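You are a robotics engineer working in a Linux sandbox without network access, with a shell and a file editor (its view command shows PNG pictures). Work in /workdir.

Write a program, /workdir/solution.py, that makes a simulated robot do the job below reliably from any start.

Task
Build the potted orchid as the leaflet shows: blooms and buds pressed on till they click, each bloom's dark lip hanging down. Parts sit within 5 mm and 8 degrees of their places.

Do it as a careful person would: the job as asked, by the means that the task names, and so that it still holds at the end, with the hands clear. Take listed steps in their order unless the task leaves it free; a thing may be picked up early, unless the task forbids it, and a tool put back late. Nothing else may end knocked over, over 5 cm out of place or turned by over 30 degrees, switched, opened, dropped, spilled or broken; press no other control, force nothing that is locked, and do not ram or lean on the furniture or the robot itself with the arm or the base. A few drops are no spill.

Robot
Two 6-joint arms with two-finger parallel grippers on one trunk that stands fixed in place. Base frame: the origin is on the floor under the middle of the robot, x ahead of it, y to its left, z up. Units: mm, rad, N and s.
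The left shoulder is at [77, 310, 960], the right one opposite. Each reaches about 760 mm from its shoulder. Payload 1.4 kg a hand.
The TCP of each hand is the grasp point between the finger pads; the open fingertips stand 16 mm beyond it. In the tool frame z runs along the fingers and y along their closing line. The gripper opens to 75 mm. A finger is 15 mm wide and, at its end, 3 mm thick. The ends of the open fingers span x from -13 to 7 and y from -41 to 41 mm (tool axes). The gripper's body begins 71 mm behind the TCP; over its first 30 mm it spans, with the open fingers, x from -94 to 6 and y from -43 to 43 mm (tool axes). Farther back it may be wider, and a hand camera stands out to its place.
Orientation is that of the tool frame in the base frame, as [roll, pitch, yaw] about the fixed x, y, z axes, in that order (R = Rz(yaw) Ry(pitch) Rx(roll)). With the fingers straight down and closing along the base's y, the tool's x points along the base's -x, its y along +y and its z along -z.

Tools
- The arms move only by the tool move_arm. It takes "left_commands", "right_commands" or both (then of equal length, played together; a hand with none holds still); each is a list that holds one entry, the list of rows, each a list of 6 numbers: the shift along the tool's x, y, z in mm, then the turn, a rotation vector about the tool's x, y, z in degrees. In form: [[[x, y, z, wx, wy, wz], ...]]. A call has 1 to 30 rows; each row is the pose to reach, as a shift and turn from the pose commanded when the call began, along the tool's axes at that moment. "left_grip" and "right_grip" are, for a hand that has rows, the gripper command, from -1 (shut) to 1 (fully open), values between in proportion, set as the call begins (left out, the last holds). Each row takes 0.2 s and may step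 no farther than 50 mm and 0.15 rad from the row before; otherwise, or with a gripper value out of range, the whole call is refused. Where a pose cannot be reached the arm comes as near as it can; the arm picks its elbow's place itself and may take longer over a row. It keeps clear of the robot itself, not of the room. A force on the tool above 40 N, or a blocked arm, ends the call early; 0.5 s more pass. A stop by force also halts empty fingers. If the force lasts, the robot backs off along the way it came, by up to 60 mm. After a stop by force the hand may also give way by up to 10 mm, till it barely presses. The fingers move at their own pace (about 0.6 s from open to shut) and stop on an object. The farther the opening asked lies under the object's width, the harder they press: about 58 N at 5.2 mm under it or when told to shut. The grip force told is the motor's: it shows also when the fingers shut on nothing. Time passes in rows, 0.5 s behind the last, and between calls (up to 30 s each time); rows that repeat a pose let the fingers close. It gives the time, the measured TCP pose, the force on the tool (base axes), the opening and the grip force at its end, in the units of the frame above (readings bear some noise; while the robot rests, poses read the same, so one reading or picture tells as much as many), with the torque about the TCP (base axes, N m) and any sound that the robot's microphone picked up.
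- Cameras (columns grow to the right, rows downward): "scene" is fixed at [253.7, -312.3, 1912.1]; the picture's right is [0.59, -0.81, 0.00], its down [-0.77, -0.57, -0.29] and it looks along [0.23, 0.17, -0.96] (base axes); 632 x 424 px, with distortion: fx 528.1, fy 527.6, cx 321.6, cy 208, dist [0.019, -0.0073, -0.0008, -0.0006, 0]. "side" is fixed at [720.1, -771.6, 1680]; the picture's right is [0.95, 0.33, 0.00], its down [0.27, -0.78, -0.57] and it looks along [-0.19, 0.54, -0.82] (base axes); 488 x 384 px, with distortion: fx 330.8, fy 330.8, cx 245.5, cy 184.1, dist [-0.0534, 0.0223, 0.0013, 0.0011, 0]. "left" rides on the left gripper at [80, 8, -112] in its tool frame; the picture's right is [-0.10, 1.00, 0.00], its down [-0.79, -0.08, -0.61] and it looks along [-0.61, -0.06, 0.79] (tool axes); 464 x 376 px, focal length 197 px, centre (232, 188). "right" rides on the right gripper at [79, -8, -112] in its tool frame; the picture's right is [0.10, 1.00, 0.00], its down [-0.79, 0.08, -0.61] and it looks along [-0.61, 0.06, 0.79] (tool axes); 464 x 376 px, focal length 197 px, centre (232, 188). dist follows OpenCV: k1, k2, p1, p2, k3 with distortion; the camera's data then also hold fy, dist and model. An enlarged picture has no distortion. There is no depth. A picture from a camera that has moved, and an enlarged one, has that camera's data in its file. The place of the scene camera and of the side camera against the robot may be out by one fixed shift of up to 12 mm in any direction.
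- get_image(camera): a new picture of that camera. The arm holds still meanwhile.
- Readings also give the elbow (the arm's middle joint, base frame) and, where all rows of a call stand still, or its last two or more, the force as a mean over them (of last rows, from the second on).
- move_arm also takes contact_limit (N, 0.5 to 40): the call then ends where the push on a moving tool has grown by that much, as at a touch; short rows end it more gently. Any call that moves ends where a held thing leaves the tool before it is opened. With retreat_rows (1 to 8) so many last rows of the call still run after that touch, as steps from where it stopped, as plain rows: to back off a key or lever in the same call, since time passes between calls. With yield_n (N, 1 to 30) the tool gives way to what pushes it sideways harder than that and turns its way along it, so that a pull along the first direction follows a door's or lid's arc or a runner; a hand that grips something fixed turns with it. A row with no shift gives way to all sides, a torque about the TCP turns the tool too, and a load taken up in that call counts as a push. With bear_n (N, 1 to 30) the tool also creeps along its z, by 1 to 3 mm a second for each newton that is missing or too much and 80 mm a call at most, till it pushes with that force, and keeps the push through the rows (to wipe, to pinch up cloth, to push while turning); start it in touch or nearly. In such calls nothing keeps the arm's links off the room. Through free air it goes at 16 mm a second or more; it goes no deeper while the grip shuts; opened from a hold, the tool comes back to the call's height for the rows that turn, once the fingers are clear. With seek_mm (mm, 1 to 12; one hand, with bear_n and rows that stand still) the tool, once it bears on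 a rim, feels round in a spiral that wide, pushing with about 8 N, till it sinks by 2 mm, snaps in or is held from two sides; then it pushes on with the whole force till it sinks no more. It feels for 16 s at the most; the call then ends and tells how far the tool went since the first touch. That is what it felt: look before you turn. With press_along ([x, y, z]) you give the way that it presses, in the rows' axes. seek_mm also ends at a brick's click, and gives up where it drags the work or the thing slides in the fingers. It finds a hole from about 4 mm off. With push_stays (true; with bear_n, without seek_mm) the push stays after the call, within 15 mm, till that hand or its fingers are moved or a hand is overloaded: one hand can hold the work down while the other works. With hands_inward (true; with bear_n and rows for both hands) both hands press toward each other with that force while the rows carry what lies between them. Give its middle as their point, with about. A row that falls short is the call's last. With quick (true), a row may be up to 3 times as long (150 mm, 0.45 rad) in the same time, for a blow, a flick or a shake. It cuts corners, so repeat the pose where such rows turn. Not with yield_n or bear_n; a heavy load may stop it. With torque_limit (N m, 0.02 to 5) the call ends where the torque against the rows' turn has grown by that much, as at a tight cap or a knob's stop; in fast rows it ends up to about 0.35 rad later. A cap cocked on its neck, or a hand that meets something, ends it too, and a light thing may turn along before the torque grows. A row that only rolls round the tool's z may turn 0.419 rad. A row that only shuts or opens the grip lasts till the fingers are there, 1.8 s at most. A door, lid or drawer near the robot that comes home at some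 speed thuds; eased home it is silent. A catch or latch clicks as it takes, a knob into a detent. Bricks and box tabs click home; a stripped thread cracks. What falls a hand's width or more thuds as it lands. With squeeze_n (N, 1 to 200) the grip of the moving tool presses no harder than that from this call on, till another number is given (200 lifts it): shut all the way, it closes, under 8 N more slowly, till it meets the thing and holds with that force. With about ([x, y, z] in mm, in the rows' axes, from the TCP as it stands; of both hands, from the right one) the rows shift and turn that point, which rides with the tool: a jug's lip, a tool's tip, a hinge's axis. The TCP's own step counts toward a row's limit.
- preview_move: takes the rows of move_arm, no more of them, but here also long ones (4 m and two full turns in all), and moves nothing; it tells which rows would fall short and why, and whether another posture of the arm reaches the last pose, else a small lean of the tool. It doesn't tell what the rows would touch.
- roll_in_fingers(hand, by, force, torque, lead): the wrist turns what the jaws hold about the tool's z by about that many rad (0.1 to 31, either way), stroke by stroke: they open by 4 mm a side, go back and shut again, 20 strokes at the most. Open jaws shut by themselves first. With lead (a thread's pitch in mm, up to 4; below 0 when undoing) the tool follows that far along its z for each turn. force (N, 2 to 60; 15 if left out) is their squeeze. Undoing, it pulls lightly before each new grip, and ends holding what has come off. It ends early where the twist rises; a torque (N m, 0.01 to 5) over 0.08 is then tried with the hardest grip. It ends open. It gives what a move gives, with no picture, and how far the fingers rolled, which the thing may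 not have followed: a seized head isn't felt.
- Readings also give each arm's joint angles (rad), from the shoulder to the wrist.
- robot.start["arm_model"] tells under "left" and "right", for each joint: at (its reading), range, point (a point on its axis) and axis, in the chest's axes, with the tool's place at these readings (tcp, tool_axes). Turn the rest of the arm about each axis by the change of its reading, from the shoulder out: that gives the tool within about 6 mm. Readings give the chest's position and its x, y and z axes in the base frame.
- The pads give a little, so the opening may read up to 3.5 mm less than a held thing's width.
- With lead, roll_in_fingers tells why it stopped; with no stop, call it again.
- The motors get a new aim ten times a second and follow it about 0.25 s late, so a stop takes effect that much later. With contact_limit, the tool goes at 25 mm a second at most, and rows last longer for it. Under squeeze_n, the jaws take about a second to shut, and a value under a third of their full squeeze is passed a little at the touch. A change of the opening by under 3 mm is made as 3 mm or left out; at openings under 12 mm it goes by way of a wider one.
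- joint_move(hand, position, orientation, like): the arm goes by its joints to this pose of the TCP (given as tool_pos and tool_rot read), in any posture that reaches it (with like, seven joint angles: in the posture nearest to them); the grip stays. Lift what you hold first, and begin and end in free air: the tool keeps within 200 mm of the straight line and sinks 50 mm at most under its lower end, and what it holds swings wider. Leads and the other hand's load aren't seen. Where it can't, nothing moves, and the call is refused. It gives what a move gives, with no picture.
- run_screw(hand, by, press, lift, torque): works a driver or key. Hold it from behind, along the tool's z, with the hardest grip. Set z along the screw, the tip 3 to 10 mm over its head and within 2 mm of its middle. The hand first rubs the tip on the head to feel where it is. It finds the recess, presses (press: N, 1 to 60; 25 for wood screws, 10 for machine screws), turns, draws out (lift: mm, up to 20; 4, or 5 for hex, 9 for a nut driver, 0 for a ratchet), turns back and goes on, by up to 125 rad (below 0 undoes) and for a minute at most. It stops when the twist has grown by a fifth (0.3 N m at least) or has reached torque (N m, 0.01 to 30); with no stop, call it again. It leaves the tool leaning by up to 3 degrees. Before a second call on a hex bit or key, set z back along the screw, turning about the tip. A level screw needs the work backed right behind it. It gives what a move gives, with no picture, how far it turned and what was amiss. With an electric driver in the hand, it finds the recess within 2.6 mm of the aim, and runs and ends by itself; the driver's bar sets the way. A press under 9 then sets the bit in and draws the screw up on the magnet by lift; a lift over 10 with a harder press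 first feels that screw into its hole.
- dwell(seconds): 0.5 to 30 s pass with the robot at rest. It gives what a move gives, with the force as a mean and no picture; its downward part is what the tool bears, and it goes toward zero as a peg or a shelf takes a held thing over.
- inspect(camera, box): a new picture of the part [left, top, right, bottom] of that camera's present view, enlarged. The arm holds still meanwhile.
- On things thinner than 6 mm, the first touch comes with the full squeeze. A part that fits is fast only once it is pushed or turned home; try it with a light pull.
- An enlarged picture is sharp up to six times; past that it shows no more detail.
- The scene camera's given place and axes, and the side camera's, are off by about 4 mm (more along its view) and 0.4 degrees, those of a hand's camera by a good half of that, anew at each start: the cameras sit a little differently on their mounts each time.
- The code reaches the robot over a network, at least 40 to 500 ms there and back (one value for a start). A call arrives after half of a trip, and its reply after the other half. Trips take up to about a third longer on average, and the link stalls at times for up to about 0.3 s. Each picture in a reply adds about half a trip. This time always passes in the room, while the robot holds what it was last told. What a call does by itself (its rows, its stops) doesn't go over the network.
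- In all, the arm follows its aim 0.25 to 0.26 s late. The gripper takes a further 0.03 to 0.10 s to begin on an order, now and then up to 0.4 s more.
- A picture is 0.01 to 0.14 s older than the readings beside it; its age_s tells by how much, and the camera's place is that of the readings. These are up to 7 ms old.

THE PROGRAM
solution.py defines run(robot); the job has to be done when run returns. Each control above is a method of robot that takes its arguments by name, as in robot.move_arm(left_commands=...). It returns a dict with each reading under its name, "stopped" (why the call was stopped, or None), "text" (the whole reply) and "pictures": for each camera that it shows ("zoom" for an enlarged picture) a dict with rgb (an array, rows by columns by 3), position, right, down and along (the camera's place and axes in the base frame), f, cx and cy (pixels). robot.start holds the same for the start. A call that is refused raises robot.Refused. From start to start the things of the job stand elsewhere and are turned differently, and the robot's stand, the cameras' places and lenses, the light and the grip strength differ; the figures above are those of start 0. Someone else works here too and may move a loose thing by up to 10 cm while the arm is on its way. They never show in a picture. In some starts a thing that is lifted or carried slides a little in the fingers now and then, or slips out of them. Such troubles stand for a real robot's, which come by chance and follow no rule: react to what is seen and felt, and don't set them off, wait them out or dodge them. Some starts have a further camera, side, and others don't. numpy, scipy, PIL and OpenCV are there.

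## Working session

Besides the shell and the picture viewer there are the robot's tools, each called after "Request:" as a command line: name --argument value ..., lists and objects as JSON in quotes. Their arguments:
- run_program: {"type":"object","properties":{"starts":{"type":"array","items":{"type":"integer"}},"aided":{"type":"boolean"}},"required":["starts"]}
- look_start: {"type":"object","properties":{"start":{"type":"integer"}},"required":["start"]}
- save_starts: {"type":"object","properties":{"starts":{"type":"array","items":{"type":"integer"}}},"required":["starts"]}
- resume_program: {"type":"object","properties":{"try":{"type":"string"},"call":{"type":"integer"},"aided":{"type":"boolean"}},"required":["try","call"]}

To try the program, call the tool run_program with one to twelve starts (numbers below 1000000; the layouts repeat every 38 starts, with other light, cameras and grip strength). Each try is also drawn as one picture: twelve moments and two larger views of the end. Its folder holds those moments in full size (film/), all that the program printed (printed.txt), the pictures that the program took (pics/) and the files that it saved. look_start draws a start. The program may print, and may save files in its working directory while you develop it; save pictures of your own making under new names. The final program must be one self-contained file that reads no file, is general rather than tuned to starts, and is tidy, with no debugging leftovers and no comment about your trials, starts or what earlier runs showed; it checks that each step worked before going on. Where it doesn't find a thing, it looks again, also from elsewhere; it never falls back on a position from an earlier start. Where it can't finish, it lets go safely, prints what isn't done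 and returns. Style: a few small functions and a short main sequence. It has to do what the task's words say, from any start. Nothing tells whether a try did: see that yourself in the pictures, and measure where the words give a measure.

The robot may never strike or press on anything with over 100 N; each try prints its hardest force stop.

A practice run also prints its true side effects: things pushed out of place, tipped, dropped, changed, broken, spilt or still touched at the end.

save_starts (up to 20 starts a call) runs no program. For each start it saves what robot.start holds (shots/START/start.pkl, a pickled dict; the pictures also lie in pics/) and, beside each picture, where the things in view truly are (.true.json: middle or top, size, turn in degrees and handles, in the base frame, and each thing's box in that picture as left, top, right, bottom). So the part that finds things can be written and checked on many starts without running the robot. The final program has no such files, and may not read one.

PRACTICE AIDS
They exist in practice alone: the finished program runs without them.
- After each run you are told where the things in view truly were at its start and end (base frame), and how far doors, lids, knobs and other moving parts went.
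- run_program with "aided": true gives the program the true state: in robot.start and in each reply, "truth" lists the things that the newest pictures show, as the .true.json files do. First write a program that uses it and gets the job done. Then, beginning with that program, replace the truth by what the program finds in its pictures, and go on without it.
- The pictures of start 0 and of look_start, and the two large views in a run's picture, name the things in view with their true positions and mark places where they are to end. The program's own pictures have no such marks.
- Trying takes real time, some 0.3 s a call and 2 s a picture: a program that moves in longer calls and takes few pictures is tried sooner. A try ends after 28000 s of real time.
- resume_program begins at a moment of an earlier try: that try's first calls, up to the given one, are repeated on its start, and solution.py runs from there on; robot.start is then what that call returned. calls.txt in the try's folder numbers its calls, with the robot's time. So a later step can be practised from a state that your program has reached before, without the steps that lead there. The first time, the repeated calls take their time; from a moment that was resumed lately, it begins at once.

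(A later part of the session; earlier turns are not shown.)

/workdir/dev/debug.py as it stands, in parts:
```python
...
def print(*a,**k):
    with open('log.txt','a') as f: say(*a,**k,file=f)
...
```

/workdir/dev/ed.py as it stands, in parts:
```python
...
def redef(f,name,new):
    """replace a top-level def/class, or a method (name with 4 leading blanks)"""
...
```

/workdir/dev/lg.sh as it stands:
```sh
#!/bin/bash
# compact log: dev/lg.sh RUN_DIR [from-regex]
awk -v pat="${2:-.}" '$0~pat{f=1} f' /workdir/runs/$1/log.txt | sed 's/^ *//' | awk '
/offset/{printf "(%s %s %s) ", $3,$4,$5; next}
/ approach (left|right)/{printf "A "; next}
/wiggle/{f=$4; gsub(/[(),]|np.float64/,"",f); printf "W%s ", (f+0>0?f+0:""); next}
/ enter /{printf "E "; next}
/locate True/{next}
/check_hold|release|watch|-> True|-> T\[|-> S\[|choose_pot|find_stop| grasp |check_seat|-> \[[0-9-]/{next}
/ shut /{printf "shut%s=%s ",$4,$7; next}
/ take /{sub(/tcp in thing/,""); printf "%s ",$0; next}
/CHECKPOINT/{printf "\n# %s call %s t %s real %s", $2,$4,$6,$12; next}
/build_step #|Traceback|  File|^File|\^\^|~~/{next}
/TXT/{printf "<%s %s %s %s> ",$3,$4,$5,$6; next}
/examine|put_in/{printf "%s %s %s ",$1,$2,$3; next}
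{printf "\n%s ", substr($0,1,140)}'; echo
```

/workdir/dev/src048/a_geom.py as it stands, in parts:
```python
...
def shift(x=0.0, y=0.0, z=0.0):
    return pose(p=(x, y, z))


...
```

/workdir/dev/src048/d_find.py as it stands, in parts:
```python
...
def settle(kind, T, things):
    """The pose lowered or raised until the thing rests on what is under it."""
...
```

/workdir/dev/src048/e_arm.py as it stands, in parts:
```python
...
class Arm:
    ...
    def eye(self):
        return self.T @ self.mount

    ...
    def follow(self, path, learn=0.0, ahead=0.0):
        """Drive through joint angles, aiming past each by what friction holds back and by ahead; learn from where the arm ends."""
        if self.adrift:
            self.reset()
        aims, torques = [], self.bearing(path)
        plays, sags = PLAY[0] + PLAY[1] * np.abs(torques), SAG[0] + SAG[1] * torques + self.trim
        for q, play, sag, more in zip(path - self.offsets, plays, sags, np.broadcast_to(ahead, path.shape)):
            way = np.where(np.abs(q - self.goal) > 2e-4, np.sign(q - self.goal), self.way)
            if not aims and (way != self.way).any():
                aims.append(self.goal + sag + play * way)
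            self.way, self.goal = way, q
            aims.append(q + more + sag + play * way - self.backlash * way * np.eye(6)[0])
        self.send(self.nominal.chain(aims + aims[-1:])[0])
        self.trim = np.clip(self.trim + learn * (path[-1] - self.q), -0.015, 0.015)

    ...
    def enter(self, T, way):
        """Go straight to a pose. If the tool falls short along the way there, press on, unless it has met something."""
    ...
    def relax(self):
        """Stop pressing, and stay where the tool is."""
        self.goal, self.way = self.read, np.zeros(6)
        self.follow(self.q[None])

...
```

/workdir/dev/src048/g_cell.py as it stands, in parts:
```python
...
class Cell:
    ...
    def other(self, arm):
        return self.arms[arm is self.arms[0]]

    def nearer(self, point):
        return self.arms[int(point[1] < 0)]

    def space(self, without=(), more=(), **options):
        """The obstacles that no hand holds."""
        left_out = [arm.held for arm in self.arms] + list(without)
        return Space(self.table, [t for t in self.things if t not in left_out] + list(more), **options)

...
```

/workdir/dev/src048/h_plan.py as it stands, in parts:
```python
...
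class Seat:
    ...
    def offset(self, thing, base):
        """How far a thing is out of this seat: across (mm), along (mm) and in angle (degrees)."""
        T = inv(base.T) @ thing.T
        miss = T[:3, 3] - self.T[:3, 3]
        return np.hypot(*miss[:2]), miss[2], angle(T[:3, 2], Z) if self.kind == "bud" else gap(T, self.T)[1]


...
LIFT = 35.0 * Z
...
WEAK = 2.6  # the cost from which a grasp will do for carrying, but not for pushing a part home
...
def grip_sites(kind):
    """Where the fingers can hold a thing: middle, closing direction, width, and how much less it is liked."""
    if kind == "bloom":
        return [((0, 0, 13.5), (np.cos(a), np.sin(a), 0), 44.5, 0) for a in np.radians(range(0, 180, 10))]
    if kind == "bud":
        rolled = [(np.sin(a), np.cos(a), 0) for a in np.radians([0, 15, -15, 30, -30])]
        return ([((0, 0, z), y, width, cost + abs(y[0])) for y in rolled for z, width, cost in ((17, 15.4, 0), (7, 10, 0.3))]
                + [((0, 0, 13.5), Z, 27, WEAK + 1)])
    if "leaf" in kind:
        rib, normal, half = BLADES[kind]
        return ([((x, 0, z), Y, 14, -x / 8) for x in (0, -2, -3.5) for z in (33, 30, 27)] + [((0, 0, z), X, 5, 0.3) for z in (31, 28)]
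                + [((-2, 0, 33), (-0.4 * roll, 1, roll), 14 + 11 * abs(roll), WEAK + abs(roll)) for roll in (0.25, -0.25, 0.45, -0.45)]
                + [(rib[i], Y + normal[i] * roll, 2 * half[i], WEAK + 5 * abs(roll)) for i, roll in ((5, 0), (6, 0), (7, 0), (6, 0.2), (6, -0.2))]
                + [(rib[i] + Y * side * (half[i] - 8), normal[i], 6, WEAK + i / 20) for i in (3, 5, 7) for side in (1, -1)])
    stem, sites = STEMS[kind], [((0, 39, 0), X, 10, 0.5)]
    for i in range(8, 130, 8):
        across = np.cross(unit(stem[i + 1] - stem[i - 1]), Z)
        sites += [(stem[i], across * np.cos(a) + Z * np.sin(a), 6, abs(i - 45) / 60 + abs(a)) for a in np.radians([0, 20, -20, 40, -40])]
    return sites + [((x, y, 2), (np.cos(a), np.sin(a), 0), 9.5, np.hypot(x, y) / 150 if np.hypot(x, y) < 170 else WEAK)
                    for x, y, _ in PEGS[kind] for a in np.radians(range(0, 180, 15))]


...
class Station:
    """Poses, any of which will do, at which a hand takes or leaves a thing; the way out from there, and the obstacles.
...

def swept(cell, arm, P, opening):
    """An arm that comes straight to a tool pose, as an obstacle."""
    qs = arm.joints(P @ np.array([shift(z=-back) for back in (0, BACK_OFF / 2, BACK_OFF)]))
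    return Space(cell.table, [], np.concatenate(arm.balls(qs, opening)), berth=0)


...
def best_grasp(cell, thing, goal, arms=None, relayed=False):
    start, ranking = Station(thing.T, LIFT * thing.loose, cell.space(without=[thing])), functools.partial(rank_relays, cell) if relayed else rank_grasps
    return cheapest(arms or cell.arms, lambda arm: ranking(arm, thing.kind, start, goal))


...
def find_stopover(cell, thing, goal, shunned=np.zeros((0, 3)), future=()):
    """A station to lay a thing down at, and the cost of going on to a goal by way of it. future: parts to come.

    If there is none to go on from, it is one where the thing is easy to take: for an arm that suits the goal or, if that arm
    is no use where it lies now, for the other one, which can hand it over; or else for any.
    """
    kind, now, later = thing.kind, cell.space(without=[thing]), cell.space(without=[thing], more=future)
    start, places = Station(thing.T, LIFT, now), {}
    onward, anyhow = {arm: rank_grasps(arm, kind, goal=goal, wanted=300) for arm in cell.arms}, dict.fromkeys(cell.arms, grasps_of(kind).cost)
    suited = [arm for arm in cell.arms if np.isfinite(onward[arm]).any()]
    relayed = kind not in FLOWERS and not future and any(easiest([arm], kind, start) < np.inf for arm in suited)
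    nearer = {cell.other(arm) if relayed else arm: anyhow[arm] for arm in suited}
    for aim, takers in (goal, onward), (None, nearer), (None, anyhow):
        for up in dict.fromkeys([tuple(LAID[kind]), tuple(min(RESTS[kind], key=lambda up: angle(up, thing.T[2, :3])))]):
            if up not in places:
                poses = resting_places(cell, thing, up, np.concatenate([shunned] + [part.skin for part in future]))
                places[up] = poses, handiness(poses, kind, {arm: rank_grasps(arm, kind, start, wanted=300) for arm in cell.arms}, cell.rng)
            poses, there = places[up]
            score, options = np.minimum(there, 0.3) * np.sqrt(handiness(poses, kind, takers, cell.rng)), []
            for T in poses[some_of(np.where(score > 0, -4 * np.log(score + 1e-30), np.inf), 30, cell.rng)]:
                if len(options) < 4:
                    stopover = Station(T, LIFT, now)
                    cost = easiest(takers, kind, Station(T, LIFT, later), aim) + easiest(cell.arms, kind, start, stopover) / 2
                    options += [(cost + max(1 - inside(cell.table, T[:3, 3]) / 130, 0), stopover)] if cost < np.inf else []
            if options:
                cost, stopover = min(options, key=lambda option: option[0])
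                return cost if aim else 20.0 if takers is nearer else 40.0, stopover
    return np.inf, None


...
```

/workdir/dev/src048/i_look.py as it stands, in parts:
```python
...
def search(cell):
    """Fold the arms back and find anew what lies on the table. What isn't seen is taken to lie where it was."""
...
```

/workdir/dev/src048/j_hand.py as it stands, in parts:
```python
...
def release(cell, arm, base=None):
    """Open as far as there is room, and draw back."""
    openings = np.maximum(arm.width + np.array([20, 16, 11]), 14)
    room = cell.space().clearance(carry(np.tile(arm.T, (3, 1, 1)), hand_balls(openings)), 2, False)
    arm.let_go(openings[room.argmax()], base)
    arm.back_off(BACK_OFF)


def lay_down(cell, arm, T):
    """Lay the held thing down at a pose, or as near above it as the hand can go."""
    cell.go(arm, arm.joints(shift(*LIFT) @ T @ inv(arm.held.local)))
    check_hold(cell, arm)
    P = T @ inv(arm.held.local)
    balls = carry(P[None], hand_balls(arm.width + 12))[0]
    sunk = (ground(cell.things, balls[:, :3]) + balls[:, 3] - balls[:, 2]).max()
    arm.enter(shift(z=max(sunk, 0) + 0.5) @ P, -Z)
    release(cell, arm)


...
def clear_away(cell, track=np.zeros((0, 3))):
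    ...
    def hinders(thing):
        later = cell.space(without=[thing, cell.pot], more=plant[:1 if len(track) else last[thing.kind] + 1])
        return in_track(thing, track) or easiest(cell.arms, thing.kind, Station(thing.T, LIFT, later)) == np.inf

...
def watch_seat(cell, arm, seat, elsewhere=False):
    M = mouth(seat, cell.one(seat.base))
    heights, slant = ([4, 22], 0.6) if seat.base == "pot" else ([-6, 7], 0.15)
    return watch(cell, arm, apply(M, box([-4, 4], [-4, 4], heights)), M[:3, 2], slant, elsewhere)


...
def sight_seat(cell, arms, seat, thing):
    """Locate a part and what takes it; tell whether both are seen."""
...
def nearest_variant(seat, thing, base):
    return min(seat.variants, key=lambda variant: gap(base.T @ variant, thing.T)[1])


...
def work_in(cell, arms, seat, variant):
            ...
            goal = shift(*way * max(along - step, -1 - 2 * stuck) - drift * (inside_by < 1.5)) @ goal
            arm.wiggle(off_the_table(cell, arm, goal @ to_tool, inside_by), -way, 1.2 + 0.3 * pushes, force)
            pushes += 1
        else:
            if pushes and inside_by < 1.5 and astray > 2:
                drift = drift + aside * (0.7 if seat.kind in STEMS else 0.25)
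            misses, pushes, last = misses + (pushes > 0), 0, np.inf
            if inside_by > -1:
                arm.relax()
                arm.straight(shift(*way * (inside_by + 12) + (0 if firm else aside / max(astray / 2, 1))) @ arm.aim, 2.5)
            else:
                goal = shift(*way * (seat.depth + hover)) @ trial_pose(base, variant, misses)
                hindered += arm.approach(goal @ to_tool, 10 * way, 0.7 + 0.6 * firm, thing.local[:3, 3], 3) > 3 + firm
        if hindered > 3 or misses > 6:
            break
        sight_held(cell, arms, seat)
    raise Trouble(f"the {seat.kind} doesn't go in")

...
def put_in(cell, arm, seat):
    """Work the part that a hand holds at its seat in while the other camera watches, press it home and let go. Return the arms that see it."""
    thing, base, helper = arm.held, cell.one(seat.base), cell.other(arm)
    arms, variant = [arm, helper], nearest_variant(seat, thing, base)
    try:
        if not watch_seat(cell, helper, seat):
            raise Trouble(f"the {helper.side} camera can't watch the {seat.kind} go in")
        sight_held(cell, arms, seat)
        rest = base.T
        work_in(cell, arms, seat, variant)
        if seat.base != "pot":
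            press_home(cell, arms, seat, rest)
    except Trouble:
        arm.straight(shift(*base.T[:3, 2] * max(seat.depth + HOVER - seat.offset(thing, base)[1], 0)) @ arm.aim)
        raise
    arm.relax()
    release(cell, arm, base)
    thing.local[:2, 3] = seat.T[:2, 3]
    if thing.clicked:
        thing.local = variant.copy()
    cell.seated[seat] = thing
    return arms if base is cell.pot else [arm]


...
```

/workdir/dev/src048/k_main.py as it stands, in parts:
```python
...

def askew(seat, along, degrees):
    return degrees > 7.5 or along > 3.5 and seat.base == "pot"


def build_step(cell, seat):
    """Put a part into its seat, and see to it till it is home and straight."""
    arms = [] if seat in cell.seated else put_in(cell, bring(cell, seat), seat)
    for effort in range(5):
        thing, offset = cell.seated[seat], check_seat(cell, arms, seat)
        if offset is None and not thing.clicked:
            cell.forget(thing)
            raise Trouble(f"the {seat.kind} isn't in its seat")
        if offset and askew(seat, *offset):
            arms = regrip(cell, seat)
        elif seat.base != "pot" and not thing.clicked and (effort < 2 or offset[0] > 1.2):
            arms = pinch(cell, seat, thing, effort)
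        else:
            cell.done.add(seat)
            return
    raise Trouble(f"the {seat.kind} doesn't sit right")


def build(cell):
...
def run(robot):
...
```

```bash
cd /workdir; dev/lg.sh 048_start32 | cut -c1-900 | sed -n 1,400p | awk '/c_build_step11/{f=1} f' | head -150
```

```text
# c_build_step11 call 857 t 2242 real 2475[857|2242] examine right 
[862|2270] locate False bud 0.34 [ 0.  0.  0.  0.  0. -0.] 
[862|2270] find_stray bud [] [862|2270] examine right 
[867|2288] locate False bud 0.09 [ 0. -0.  0. -0. -0. -0.] 
[867|2288] find_stray bud [] 
[867|2288] TROUBLE a bud isn't where it was 
build_step: a bud isn't where it was 
[867|2288] free_hands 
[868|2296] search 
[888|2312] move_aside bud@[415 249 755] S[ 483. -430.  753.] [888|2312] examine right A E shut25=14.4 [902|2366] take right bud  [ 7.7  0.2 26.2] z [-0.41 -0.   -0.91] y [-0.01  1.    0.  ] tilt 56 
[902|2366] lift right 
[904|2369] lay_down right T[ 483. -430.  753.] E [910|2390] examine right A E shut25=14.4 [920|2412] take right bud  [ 6.8  3.  25.4] z [-0.48 -0.13 -0.87] y [-0.25  0.97 -0.  ] tilt 52 
[920|2412] lift right [924|2426] put_in right (1.3 27.2 1.9deg) A (0.7 10.6 0.9deg) W (1.9 4.2 0.5deg) W (1.7 0.6 0.8deg) 
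[937|2454] pinch #11 bud bud@[528 128 987] 0 A E <heard: snap  > shut34=32.8 
[948|2488] -> [left] cpu 1.4 (3.3 5.9 2.0deg) 
# c_build_step12 call 952 t 2494 real 2758[952|2493] examine right A E shut45=8.0 [963|2533] take right short spike  [ 78.9 141.7  10.6] z [-0.22  0.78 -0.58] y [-0.96 -0.27  0.  ] tilt 54 
[963|2533] lift right 
[965|2536] hand_over right S[508. -74. 785.] 
[965|2536] find_meeting right S[508. -74. 785.] 
[965|2536] -> [T[432. 182. 896.],3932] cpu 1.2 A E shut45=8.2 [978|2579] take left short spike  [ 23.  167.5   5. ] z [ 0.41 -0.7  -0.59] y [-0.86 -0.5  -0.  ] tilt 65 [982|2594] put_in left (4.7 57.9 1.9deg) A (2.1 40.9 0.4deg) A (0.5 40.7 0.5deg) W (4.6 36.1 0.9deg) A (1.7 39.6 0.5deg) W (1.3 34.6 1.0deg) W4 (4.8 24.1 3.6deg) W2 (1.3 9.7 2.0deg) W2 (0.7 1.7 0.6deg) (0.3 1.5 0.4deg) 
# c_build_step13 call 1021 t 2675 real 2999[1021|2675] examine left A E shut20=41.8 [1031|2701] take left bloom  [-0.9 -0.2 22.9] z [-0. -0. -1.] y [-0.98 -0.18  0.  ] tilt 1 
[1031|2701] lift left [1036|2725] put_in left (0.1 28.6 1.1deg) A (1.4 11.0 0.5deg) W (0.5 6.4 1.8deg) W (0.5 1.7 1.7deg) 
[1050|2754] pinch #13 bloom bloom@[ 488 -119  893] 0 
[1054|2767] locate False short spike 0.34 [ -0.1   0.6 -10.    1.8  -0.1   2. ] bloom 0.50 [-5.1  5.4 -3.9  1.1  0.5 -3. ] A E <heard: snap  > shut34=26.0 
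[1061|2787] -> [right] cpu 2.4 (0.1 -0.6 1.2deg) 
# c_build_step14 call 1065 t 2793 real 3161
[1065|2793] move_aside bloom@[470 125 758] S[425. 422. 740.] [1065|2793] examine left A E shut20=41.8 [1076|2830] take left bloom  [-1.9  1.6 19.1] z [ 0.14 -0.17 -0.98] y [-0.77 -0.64  0.  ] tilt 13 
[1076|2830] lift left 
[1078|2833] lay_down left T[425. 422. 740.] E [1085|2849] examine left A E shut20=42.4 [1095|2873] take left bloom  [ 0.8 -0.1 25.4] z [ 0.   -0.01 -1.  ] y [-0.94  0.34 -0.01] tilt 1 
[1095|2873] lift left [1101|2898] put_in left (2.7 30.7 0.5deg) A (1.7 11.3 0.2deg) A (0.7 11.2 0.9deg) W (1.5 8.5 2.2deg) W (0.9 2.5 0.7deg) 
[1118|2930] pinch #14 bloom bloom@[ 492 -103  945] 0 A E <heard: snap  > shut34=25.6 
[1127|2957] -> [right] cpu 2.0 (0.3 -0.2 1.8deg) 
# c_build_step15 call 1131 t 2963 real 3365
[1131|2963] move_aside bloom@[ 319 -288  751] S[451. 198. 748.] [1131|2963] examine right 
[1137|2995] move_aside bloom@[ 315 -295  756] S[450. 308. 748.] [1137|2995] examine left A E shut20=42.4 [1149|3033] take left bloom  [-2.6 -2.6 20.2] z [ 0.38  0.64 -0.67] y [-0.86  0.5  -0.01] tilt 48 
[1149|3033] lift left 
[1151|3036] lay_down left T[450. 308. 748.] E [1157|3057] examine left A E shut20=41.6 [1167|3079] take left bloom  [-3.1 -0.1 19.7] z [-0.01 -0.   -1.  ] y [-0. -1.  0.] tilt 2 
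[1167|3079] lift left [1171|3096] put_in left (1.5 28.3 0.7deg) A (0.8 11.1 0.6deg) W (0.4 6.4 0.7deg) W (0.5 1.8 0.7deg) 
[1184|3122] pinch #15 bloom bloom@[ 484 -154  932] 0 A E <heard: snap  > shut34=25.2 
[1194|3152] -> [right] cpu 1.9 (0.3 -0.2 1.3deg) 
# c_build_step16 call 1198 t 3158 real 3604
[1198|3158] move_aside bloom@[ 604 -146  750] S[423. 156. 748.] [1198|3158] examine right A E shut20=41.6 [1213|3209] take right bloom  [ 5.2 -5.6 23.5] z [ 0.14  0.73 -0.67] y [-0.98  0.18 -0.02] tilt 47 
[1213|3209] lift right 
[1215|3212] lay_down right T[423. 156. 748.] E [1223|3238] examine left A E shut20=42.0 [1235|3273] take left bloom  [-2.3 -0.4 19.1] z [ 0.09 -0.06 -0.99] y [-0.5  -0.87  0.  ] tilt 7 
[1235|3273] lift left [1239|3293] put_in left (0.4 28.9 0.3deg) A (1.0 12.7 0.2deg) W (2.2 9.4 1.5deg) W (0.9 8.1 1.9deg) W (0.5 2.1 1.4deg) 
[1256|3328] pinch #16 bloom bloom@[ 488 -160  986] 0 
[1260|3342] locate False short spike 0.28 [ 0.3 -0.   0.8  0.7  1.7 -0.1] bloom 0.45 [ 1.2 -0.5  2.   0.8  1.1 -0.5] A E <heard: snap  > shut34=25.2 
[1266|3359] -> [right] cpu 1.9 (0.3 1.5 0.9deg) 
# c_build_step17 call 1270 t 3365 real 3853
[1270|3365] move_aside bloom@[ 452 -580  750] S[405. 163. 748.] [1270|3365] examine right A E shut20=41.6 [1281|3402] take right bloom  [-0.8 -1.1 21. ] z [ 0.59 -0.   -0.81] y [ 0.  1. -0.] tilt 36 
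[1281|3402] lift right 
[1283|3404] lay_down right T[405. 163. 748.] E [1293|3440] examine left A E shut20=41.8 [1306|3478] take left bloom  [-1.6  0.6 19.7] z [ 0.01  0.01 -1.  ] y [ 0.   -1.   -0.01] tilt 0 
[1306|3478] lift left [1310|3496] put_in left (0.5 26.0 1.1deg) A (0.1 10.6 0.5deg) W (0.8 7.0 1.0deg) W (0.7 3.4 0.9deg) 
[1323|3521] pinch #17 bloom bloom@[ 475 -201  948] 0 
[1326|3530] locate False short spike 0.23 [ 1.3  0.7  1.1  0.6  0.9 -0.4] bloom 0.56 [ 2.9 -0.3  1.7 -0.2  0.6 -0.6] A E <heard: snap  > shut34=25.2 
[1333|3551] -> [right] cpu 1.7 (0.2 -0.2 0.9deg) 
# c_build_step18 call 1337 t 3557 real 4080
[1337|3556] move_aside bud@[ 556 -546  747] S[ 437. -318.  753.] [1337|3556] examine right A E shut25=14.4 [1347|3604] take right bud  [ 9.1 -1.3 21.4] z [-0.99  0.01  0.11] y [-0.01 -1.    0.  ] tilt 16 
[1347|3604] lift right 
[1349|3607] lay_down right T[ 437. -318.  753.] E [1358|3635] examine right A E shut25=14.4 [1368|3660] take right bud  [ 9.2  0.8 19.3] z [-0.92  0.   -0.4 ] y [ 0.  1. -0.] tilt 13 
[1368|3660] lift right [1371|3669] put_in right (5.1 29.8 3.9deg) A (2.0 9.9 0.5deg) A (0.6 11.2 0.5deg) W (1.1 8.4 0.9deg) W (1.0 8.6 2.1deg) W (2.8 3.4 7.1deg) (2.5 2.4 11.1deg) (2.6 2.9 16.5deg) (2.4 3.1 17.2deg) (2.8 3.4 18.0deg) (3.0 3.6 18.5deg) (3.2 3.8 19.1deg) (3.6 4.0 19.7deg) (4.4 4.2 20.5deg) (4.2 4.5 21.2deg) (7.0 6.3 34.6deg) (7.5 6.6 35.4deg) (8.0 6.8 36.1deg) (16.3 47.9 28.2deg) A (1.5 12.3 0.9deg) W (6.1 5.1 18.2deg) (13.4 19.0 33.4deg) <right hand out of> (11.1 23.6 21.3deg) 
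[1457|3816] TROUBLE the right arm fell short: out of reach 
build_step: the right arm fell short: out of reach 
[1457|3816] free_hands 
[1460|3829] find_spare_place right 
[1460|3829] lay_down right T[ 526. -559.  745.] 
[1463|3845] TROUBLE a place is beyond the right arm's reach 
[1463|3845] TROUBLE a hand finds no way to lay down what it holds 
build_step: a hand finds no way to lay down what it holds 
[1463|3845] free_hands 
[1464|3845] find_spare_place right 
[1464|3845] lay_down right T[ 437. -446.  753.] E 
[1470|3872] search [1479|3872] examine right A E shut25=14.4 [1491|3910] take right bud  [ 9.9 -2.6 17.2] z [-0.99 -0.01 -0.1 ] y [-0.01  1.    0.  ] tilt 5 
[1491|3910] lift right [1494|3919] put_in right 
[1498|3930] locate False short spike 0.02 [ 0. -0.  0. -0. -0. -0.] bud 0.86 [ 0.4 -0.   0.4 -0.3 -0.2 -0.1] 
[1501|3936] locate False short spike 0.04 [ 0. -0.  0. -0. -0. -0.] bud 0.80 [-0.   0.   0.   0.2 -0.   0. ] (2.4 30.5 0.5deg) 
[1502|3940] TROUBLE the bud isn't seen at its seat 
build_step: the bud isn't seen at its seat 
[1502|3940] free_hands 
[1504|3946] find_spare_place right 
[1504|3946] lay_down right T[ 469. -453.  753.] E 
[1510|3971] search [1519|3971] examine right A E shut25=14.6 [1530|4007] take right bud  [ 8.9 -1.5 18.8] z [-0.88  0.24 -0.4 ] y [0.26 0.97 0.  ] tilt 16 
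[1530|4007] lift right [1533|4017] put_in right 
[1537|4028] locate False short spike 0.03 [ 0. -0.  0.  0. -0. -0.] bud 0.83 [-0.3  0.2 -1.2 -1.  -3.1  0.4] 
[1540|4038] locate False short spike 0.03 [ 0. -0.  0.  0. -0. -0.] bud 0.81 [-0.1 -0.  -0.2  0.2  0.1 -0.2] (1.4 28.2 3.2deg) 
[1541|4041] TROUBLE the bud isn't seen at its seat 
build_step: the bud isn't seen at its seat 
[1541|4041] free_hands 
[1544|4049] find_spare_place right 
[1544|4049] lay_down right T[ 481. -334.  753.] E 
[1550|4077] search [1559|4077] examine right 
[1563|4105] TROUBLE a bud isn't where it was 
build_step: a bud isn't where it was 
[1563|4105] free_hands 
[1565|4114] search [1574|4114] examine right 
[1578|4141] TROUBLE a bud isn't where it was 
build_step: a bud isn't where it was 
[1578|4141] free_hands 
[1580|4151] search [1589|4151] examine right A E shut25=8.8 [1602|4192] take right bud  [11.3 -0.2  6.1] z [-0.99 -0.   -0.11] y [-0.    1.    0.01] tilt 4 
[1602|4192] lift right [1605|4203] put_in right 
[1609|4214] locate False short spike 0.01 [ 0. -0.  0.  0. -0. -0.] bud 0.81 [-0.3  0.1 -0.4  0.1 -1.5 -0.1] 
[1612|4220] locate False short spike 0.01 [ 0. -0.  0. -0. -0.  0.] bud 0.88 [ 0.1  0.2  0.1  0.7  0.5 -0.3] (2.4 30.5 0.6deg) 
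[1613|4223] TROUBLE the bud isn't seen at its seat 
build_step: the bud isn't seen at its seat 
[1613|4223] free_hands 
[1616|4232] find_spare_place right 
[1616|4232] lay_down right T[ 453. -330.  753.] E 
[1623|4259] search [1632|4259] examine right A E shut25=14.4 [1643|4305] take right bud  [11.3 -1.4 19.2] z [-0.92  0.25 -0.31] y [ 0.27  0.96 -0.  ] tilt 14 
[1643|4305] lift right [1647|4317] put_in right 
[1651|4328] locate False short spike 0.34 [-0. -0.  0. -0.  0. -0.] bud 0.82 [-2.9  0.3 -0.5 -0.3  5.6 -0.2] 
[1655|4339] locate False short spike 0.38 [ 0. -0.  0. -0. -0.  0.] bud 0.72 [-0.2  0.1 -0.4  0.7 -0.3  0.4] (2.6 29.4 5.8deg) 
[1656|4343] TROUBLE the bud isn't seen at its seat 
build_step: the bud isn't seen at its seat 
# c_review call 1656 t 4343 real 5050
[1656|4343] free_hands 
[1659|4351] find_spare_place right 
[1659|4351] lay_down right T[ 543. -341.  756.] E 
[1666|4380] search 
[1675|4380] review (5.9 6.2 3.6deg) (2.6 1.0 2.7deg) (0.2 -0.7 1.6deg) (0.2 0.3 2.9deg) (0.3 0.6 2.3deg) 
[1687|4436] locate False pot 0.85 [ 0.3  0.2 -0.1 -0.   0.   0.2] tall spike 0.41 [-0.2 -0.1 -0.2 -0.   0.2  0. ] (0.2 0.2 1.9deg) (0.3 -0.1 0.8deg) (0.1 0.5 1.5deg) (0.2 0.1 0.5deg) (0.1 0.6 0.4deg) (0.1 0.4 1.5deg) (0.2 0.6 0.8deg) (0.1 0.3 0.2deg) 
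[1709|4505] locate False pot 0.90 [-1.1 -1.9  0.1 -0.  -0.   0.4] short spike 0.25 [1.9 0.1 1.  0.  0.4 0. ] (0.2 0.0 1.5deg) (0.4 0.5 1.8deg) 
[1717|4538] locate False short spike 0.20 [-1.5  5.6  0.1 -0.1 -0.2  0.7] bloom 0.83 [-4.1  6.7 -0.4 -0.2  0.1 -1.4] (0.1 0.6 1.1deg) (0.4 0.3 1.0deg) (0.1 0.4 1.4deg) (0.1 0.7 1.9deg) 
# c_build_step18b call 1725 t 4562 real 5233[1725|4562] examine right A E 
[1737|4590] TROUBLE the fingers missed a bud 
build_step: the fingers missed a bud 
[1737|4590] free_hands 
[1740|4606] search [1749|4606] examine right A E shut25=14.6 [1761|4641] take right bud  [11.6 -4.8 21.4] z [-0.92 -0.01 -0.4 ] y [-0.02  1.    0.01] tilt 14 
[1761|4641] lift right [1764|4651] put_in right (2.0 31.4 0.4deg) A (2.1 11.9 0.2deg) A (0.7 11.7 0.4deg) W (0.3 1.9 0.4deg) 
[1781|4687] pinch #18 bud bud@[ 373 -249  967] 0 A E <heard: snap  > shut34=42.8 
[1792|4716] -> [left] cpu 1.6 (0.2 0.3 1.9deg) 
# c_withdrawb call 1796 t 4722 real 5439
[1796|4722] free_hands 
The orchid is built. 
```

```bash
cd /workdir; cat > dev/f47.py <<'EOF'
"""peg sequences that took more than 4 looks or had a retreat"""
import re,sys,glob,subprocess
tot=0
for r in sorted(glob.glob('/workdir/runs/04[5-8]_*')):
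    txt=subprocess.run(['/workdir/dev/lg.sh',r.split('/')[-1]],capture_output=True,text=True).stdout
    for blk in txt.split('\n# c_')[1:]:
        m=re.match(r'build_step(\d\d)',blk)
        if not m or int(m.group(1)) in (0,1,2,3,4,12): continue
        for seg in blk.split('put_in')[1:]:
            seg=re.sub(r'\n\[\d+\|\d+\] locate False[^\n(AW]*','LF ',seg)
            first=seg.split('\n')[0]; nxt=(seg.split('\n')+[''])[1]; tot+=1
            if first.count('W')>=4 or re.search(r'\) \(',first) or 'pinch' not in nxt or 'snap' not in seg:
                print(r[-11:],m.group(1),first.replace('deg','')[:520],'=>',nxt[:60], 'snap' in seg)
print(tot)
EOF
python dev/f47.py
```

```text
045_start24 11  left (1.0 26.8 1.1) A (0.7 12.6 0.5) W (1.8 9.0 2.9) W (3.9 8.6 1.8) (3.6 9.3 2.3) (6.1 20.4 2.6) A (1.8 11.9 1.5) W (1.2 9.2 2.3) W (0.7 1.3 1.6)  => [729|1490] pinch #11 bud bud@[518 121 987] 0 A E <heard: sna True
045_start58 08  left (2.6 26.7 1.8) A (2.1 9.4 0.4) (2.7 17.8 0.2) A (1.6 10.5 0.3) A (0.3 11.4 0.4) W (0.3 3.8 3.7)  => [932|2277] pinch #8 bloom bloom@[492   1 994] 0 A E <heard:  True
045_start61 07  left (0.1 0.3 1.0)  => [672|1674] pinch #7 bloom bloom@[455  11 938] 0  False
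045_start61 10  left (4.2 29.5 1.4) A (1.0 10.1 0.4) W (2.9 9.1 1.8) W (2.9 9.2 3.9) W (2.4 9.0 2.1) (3.8 9.3 1.6) (7.0 20.3 1.7) A (1.6 9.0 0.3) W (0.7 3.2 1.8)  => [821|2042] pinch #10 bloom bloom@[ 469   77 1015] 0 A E <hea True
045_start61 11  left (4.4 25.1 0.5) A (1.8 11.0 0.5) A (1.6 9.6 1.4) (4.1 21.0 0.1) A (0.5 10.6 0.7) W (0.2 2.1 0.5)  => [875|2155] pinch #11 bud bud@[468 119 987] 0 A E <heard: sna True
045_start61 13  left (3.3 26.6 0.9) A (1.5 9.6 0.6) (2.1 19.0 1.0) A (2.2 10.7 0.7) A (2.0 11.1 0.2) A (1.8 9.2 0.4) (5.8 19.4 1.1) A (0.4 10.4 0.8) W (0.9 8.9 2.2) W (0.4 3.3 1.4)  => [1025|2543] pinch #13 bloom bloom@[ 427 -129  892] 0 LF A E  True
047_start63 05  left (4.4 22.0 0.9) A (1.6 10.6 0.9) A (1.4 13.7 0.9) W (3.5 8.8 1.9) (9.2 18.3 2.3) A (1.9 11.2 0.8) A (0.4 12.4 0.6) W (0.6 4.8 1.1) W (0.3 1.8 1.2)  => [510|1086] pinch #5 bloom bloom@[466 -28 898] 0 A E <heard:  True
047_start63 14  left (1.7 30.2 0.4) A (2.7 12.8 0.5) A (1.7 9.3 0.3) (7.4 17.8 1.2) A (0.7 10.9 0.2) W (0.6 6.6 0.8) W (0.5 2.0 0.6)  => [1034|2252] pinch #14 bloom bloom@[ 452 -116  944] 0 LF A E  True
047_start63 15  left (5.1 27.5 2.1) A (1.4 12.5 0.4) W (0.7 6.3 1.0) W (0.4 7.3 1.9) W (0.7 6.9 1.6) (0.7 6.3 5.0) (4.3 23.1 2.5) A (1.7 12.5 0.5) W (0.3 7.9 1.4) W (0.7 6.6 1.2) W (0.6 6.8 1.9) (0.8 6.3 2.7) W (0.5 6.1 0.9) W (0.7 6.9 1.2) W (0.6 7.3 1.9) (0.5 6.5 2.9) (3.2 16.7 3.2) A (3.1 11.6 0.7) A (0.6 11.2 0.2) A (1.3 10.5 0.3) W (0.7 7.4 2.2) W (0.9 8.5 5.0) W (0.8 8.4 4.5) (0.5 7.9 2.1) (0.6 17.7 5.1) A (1.1 12.1 0.3) W (0.7 8.4 3.6) W (1.0 8.1 3.9) W (0.6 7.8 2.6) (0.6 4.9 6.9) (3.4 13.7 8.6) A (2.0 12.8 0.8) A (2.6 10. => [1221|2592] TROUBLE the bloom doesn't go in  False
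047_start64 11  left (5.9 24.2 2.9) A (1.8 9.4 0.7) (2.9 21.0 0.8) A (3.6 9.2 0.6) (6.3 18.1 1.3) A (1.3 11.2 1.2) W (2.0 8.0 0.6) W (1.5 2.0 2.2)  => [896|1926] pinch #11 bud bud@[559 124 986] 0  False
047_start65 16  right (3.4 29.1 1.2) A (0.8 11.1 0.3) W (2.2 9.2 1.5) W (2.2 9.1 2.6) W (6.7 0.1 2.0) (12.8 19.9 2.7) A (2.9 11.4 0.7) A (1.0 11.4 0.3) W (0.6 4.2 0.4) W (0.5 2.1 2.0)  => [1085|2609] pinch #16 bloom bloom@[ 470 -132  983] 0  True
047_start65 18  right (2.3 21.4 1.3) A (1.1 10.3 1.0) W (2.3 4.0 7.1) (1.8 17.9 3.1) A (0.4 11.0 1.4) W (1.6 3.4 7.9) (3.4 18.9 5.8) A (1.3 10.2 1.3) W (0.8 3.7 0.4)  => [1241|2997] pinch #18 bud bud@[ 442 -206  963] 0 A E <heard: True
048_start29 09  left (2.4 21.4 2.7) A (0.5 10.9 0.2) W (0.3 7.2 2.3) W (0.2 6.0 2.7) W (0.1 6.1 3.1) (4.4 9.3 2.7) (7.6 19.8 2.1) A (1.5 10.3 0.4) W (0.6 8.8 0.9) W (0.1 6.0 2.3) W (0.2 5.7 3.0) (5.0 13.9 2.9) A (0.9 8.3 0.3) (2.1 19.4 0.7) A (1.9 11.8 0.8) W (0.3 6.5 2.0) W (0.1 5.4 2.2) W (0.1 5.3 2.3) (0.2 7.4 5.0) (3.2 20.6 5.8) A (3.0 9.3 1.2) (5.2 18.6 1.6) A (2.9 10.2 0.9) A (1.9 9.6 0.8) W (0.8 8.5 2.0) W (0.1 4.7 3.0) W (0.1 4.4 2.2) (0.1 7.2 5.6) (4.8 20.0 3.4) A (2.7 11.5 0.7) W (2.7 9.2 1.5) W (3.3 9.3 3.5) W (2.9 9.3 => [832|2096] TROUBLE the bloom doesn't go in  False
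048_start29 09  right (0.6 0.1 1.9)  => [917|2303] pinch #9 bloom bloom@[502  46 964] 0  False
048_start29 11  left (0.5 27.7 0.3) A (1.9 11.3 4.6) A (2.2 9.2 0.8) (5.9 33.2 4.3) A (6.6 9.9 1.3) A (6.5 8.1 2.1) (6.8 13.0 2.9) A (7.2 11.9 2.6) A (6.1 8.7 1.6)  => [1040|2590] TROUBLE the bud doesn't go in  False
048_start31 09  right (9.1 26.4 3.3) A (8.5 9.7 1.1) (11.1 17.1 1.1) A (4.9 11.1 0.3) A (6.6 9.2 0.7) (10.4 17.9 0.9) A (7.1 10.2 1.0)  => [1061|2706] TROUBLE the bloom doesn't go in  False
048_start31 10  right (10.7 23.2 1.3) A (6.1 9.7 0.4) (8.1 17.7 0.5) A (5.5 10.1 0.3) A (5.9 9.7 0.5) (6.4 17.2 0.7) A (5.4 11.2 0.4)  => [1203|3051] TROUBLE the bloom doesn't go in  False
048_start31 10  right (8.7 30.2 1.2) A (5.0 9.4 0.8) (9.4 17.5 1.0) A (4.0 10.8 0.4) A (7.4 10.6 0.7) A (6.8 10.1 0.8)  => [1277|3226] TROUBLE the bloom doesn't go in  False
048_start31 11  left (4.6 26.6 2.6) A (1.3 11.4 0.6) W (2.8 8.4 5.1) (5.4 20.9 0.7) A (0.8 11.3 0.4) W (2.2 8.6 5.0) W (4.1 8.6 5.3) (6.3 15.4 7.8) A (3.4 12.2 11.8) A (4.1 12.5 1.6) A (1.4 9.6 0.7) W (2.0 9.7 2.1) W (2.6 8.1 5.4) W (1.3 2.4 2.3)  => [1424|3571] pinch #11 bud bud@[540  83 988] 0 LF A E <heard: True
048_start31 13  left (4.5 31.0 0.6) A (2.4 11.6 1.1) A (0.4 10.1 0.4) W (2.2 9.0 4.5) W (3.4 9.2 1.9) (7.4 16.0 6.0) A (0.9 11.2 1.3) W (0.2 6.1 1.2) W (0.2 1.7 1.1)  => [1588|3986] pinch #13 bloom bloom@[ 476 -159  893] 0  True
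048_start31 15  left (4.0 31.8 2.0) A (7.2 11.8 1.1) A (5.2 10.6 1.0) A (3.1 11.2 0.8) A (4.8 10.5 1.0) A (3.5 11.0 0.9)  => [1748|4418] TROUBLE the bloom doesn't go in  False
048_start31 17  left (3.9 30.1 2.2) A (2.0 11.4 0.8) A (2.0 9.7 0.4) (6.7 19.0 0.8) A (1.4 10.7 0.5) W (0.3 7.0 1.0) W (0.5 1.8 1.1)  => [1948|4959] pinch #17 bloom bloom@[ 457 -239  950] 0 LF A E  True
048_start32 18  right (5.1 29.8 3.9) A (2.0 9.9 0.5) A (0.6 11.2 0.5) W (1.1 8.4 0.9) W (1.0 8.6 2.1) W (2.8 3.4 7.1) (2.5 2.4 11.1) (2.6 2.9 16.5) (2.4 3.1 17.2) (2.8 3.4 18.0) (3.0 3.6 18.5) (3.2 3.8 19.1) (3.6 4.0 19.7) (4.4 4.2 20.5) (4.2 4.5 21.2) (7.0 6.3 34.6) (7.5 6.6 35.4) (8.0 6.8 36.1) (16.3 47.9 28.2) A (1.5 12.3 0.9) W (6.1 5.1 18.2) (13.4 19.0 33.4) <right hand out of> (11.1 23.6 21.3)  => [1457|3816] TROUBLE the right arm fell short: out of reach  False
048_start32 18  right LF LF (2.4 30.5 0.5)  => [1502|3940] TROUBLE the bud isn't seen at its seat  False
048_start32 18  right LF LF (1.4 28.2 3.2)  => [1541|4041] TROUBLE the bud isn't seen at its seat  False
048_start32 18  right LF LF (2.4 30.5 0.6)  => [1613|4223] TROUBLE the bud isn't seen at its seat  False
048_start32 18  right LF LF (2.6 29.4 5.8)  => [1656|4343] TROUBLE the bud isn't seen at its seat  False
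148
```

```bash
cd /workdir; cat > /tmp/e1.py <<'EOF'
import sys; sys.path.insert(0,'/workdir/dev'); from ed import *
# 1 no rolled tang grasps
sub('h','''                + [((-2, 0, 33), (-0.4 * roll, 1, roll), 14 + 11 * abs(roll), WEAK + abs(roll)) for roll in (0.25, -0.25, 0.45, -0.45)]\n''','')
# 3 skewed bud grasps
sub('h','''        rolled = [(np.sin(a), np.cos(a), 0) for a in np.radians([0, 15, -15, 30, -30])]
''','''        rolled = [(np.sin(a), np.cos(a), 0) for a in np.radians([0, 15, -15, 30, -30])]
        skewed = [np.array([0, np.cos(a), np.sin(a)]) for a in np.radians([20, -20, 40, -40])]
''')
sub('h','''                + [((0, 0, 13.5), Z, 27, WEAK + 1)])''','''                + [(17 * Z - 4 * y[2] * y, y, 15.4 + 9 * abs(y[2]), WEAK + abs(y[2])) for y in skewed] + [((0, 0, 13.5), Z, 27, WEAK + 1)])''')
# 4 trim
sub('e','-0.015, 0.015)','-0.04, 0.04)')
# 2 heights
sub('h','''def swept(cell, arm, P, opening):''','''def lying_station(cell, thing, space):
    """Where a hand takes a thing. If a loose one seems to float, the arm is lower there than it reads, and the table that much nearer."""
    afloat = np.clip((thing.T - settle(thing.kind, thing.T, cell.things))[2, 3], 0, 8)
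    return Station(shift(z=-afloat * thing.loose) @ thing.T, LIFT * thing.loose, space)


def swept(cell, arm, P, opening):''')
sub('h','''    start, ranking = Station(thing.T, LIFT * thing.loose, cell.space(without=[thing])), functools''','''    start, ranking = lying_station(cell, thing, cell.space(without=[thing])), functools''')
sub('h','start, places = Station(thing.T, LIFT, now), {}','start, places = lying_station(cell, thing, now), {}')
sub('j','Station(thing.T, LIFT, later)) == np.inf','lying_station(cell, thing, later)) == np.inf')
sub('j','''    arm.enter(shift(z=max(sunk, 0) + 0.5) @ P, -Z)
    release''','''    arm.enter(shift(z=max(sunk, 0) + 2.5) @ P, -Z)
    release''')
sub('j','''    """Open as far as there is room, and draw back."""
''','''    """Stop pressing, open as far as there is room, and draw back."""
    arm.relax()
''')
sub('j','''    arm.relax()
    release(cell, arm, base)''','''    release(cell, arm, base)''')
# 7 second look
redef('j','check_seat','''
def askew(seat, along, degrees):
    return degrees > 7.5 or along > 3.5 and seat.base == "pot"


def check_seat(cell, arms, seat):
    """How far a part is out of its seat (along, degrees), seen from where some cameras are or else from elsewhere; None if it isn't there.

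    One that has clicked but looks askew is looked at from a second place.
    """
    thing, doubted = cell.seated[seat], False
    nearest = min(cell.arms, key=lambda arm: np.linalg.norm(arm.eye[:3, 3] - thing.middle))
    for arm, elsewhere in (None, False), (nearest, False), (cell.other(nearest), False), (nearest, True):
        if (watch_seat(cell, arm, seat, elsewhere or doubted) if arm else arms) and sight_seat(cell, [arm] if arm else arms, seat, thing):
            across, along, degrees = seat.offset(thing, thing.parent)
            if across < 5 and along < seat.depth:
                if doubted or not (thing.clicked and askew(seat, along, degrees)):
                    return along, degrees
                doubted = True
        thing.local = nearest_variant(seat, thing, thing.parent)
    return None
''')
redef('k','askew','')
EOF
python /tmp/e1.py; dev/build.sh; sed -n 1,16p dev/src/k_main.py; grep -n "def bud_model" -A12 dev/src/b_models.py; grep -n '"bud"' dev/src/b_models.py
```

```text
# ---------------------------------------------------------------- the job

def prepare(cell):
    for arm in cell.arms:
        arm.follow(paced([arm.q, PARKS[0]]))
    search(cell)


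def build_step(cell, seat):
    """Put a part into its seat, and see to it till it is home and straight."""
    arms = [] if seat in cell.seated else put_in(cell, bring(cell, seat), seat)
    for effort in range(5):
        thing, offset = cell.seated[seat], check_seat(cell, arms, seat)
        if offset is None and not thing.clicked:
143:def bud_model():
144-    """Origin at the mouth of the socket; z toward the tip."""
145-    heights = 10.3 + 16.7 * np.array([0, .08, .2, .35, .5, .65, .8, .92, 1])
146-    return Model([(lathe([0, 11.3], [5, 5]), "bud"), (lathe(heights, [5.19, 5, 7.32, 7.7, 7.55, 7, 5.11, 2.13, 0.1]), "bud")])
147-
148-
149-def leaflet_model():
150-    """An A3 board on a prop. Origin at the middle of its foot; it leans toward +x."""
151-    return Model([(np.r_[box([0, 200], [-210, 210], [0]), box([150], [-210, 210], [257])], None)])
152-
153-
154-FINGER = np.array([  # z, x from, x to, inner face, thickness at the edge, thickness at the rib
155-    (16, -2.27, 4.33, -0.06, 0.01, 0.25), (14.5, -4.79, 6.62, -0.02, 1.63, 2.86), (0, -17.73, 6.36, 0.02, 3.3, 5.61),
17:    "bud": lambda r, g, b: np.minimum((g - b) * 5 - 0.6 * (g + 0.05), (g - r) * 7 + 0.9 * (g + 0.05)) / (g + 0.05),
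146:    return Model([(lathe([0, 11.3], [5, 5]), "bud"), (lathe(heights, [5.19, 5, 7.32, 7.7, 7.55, 7, 5.11, 2.13, 0.1]), "bud")])
181:    "pot": pot_model(), "walls": Model(pot_walls(0, RIM)), "bloom": bloom_model(), "bud": bud_model(), "leaflet": leaflet_model(),
```

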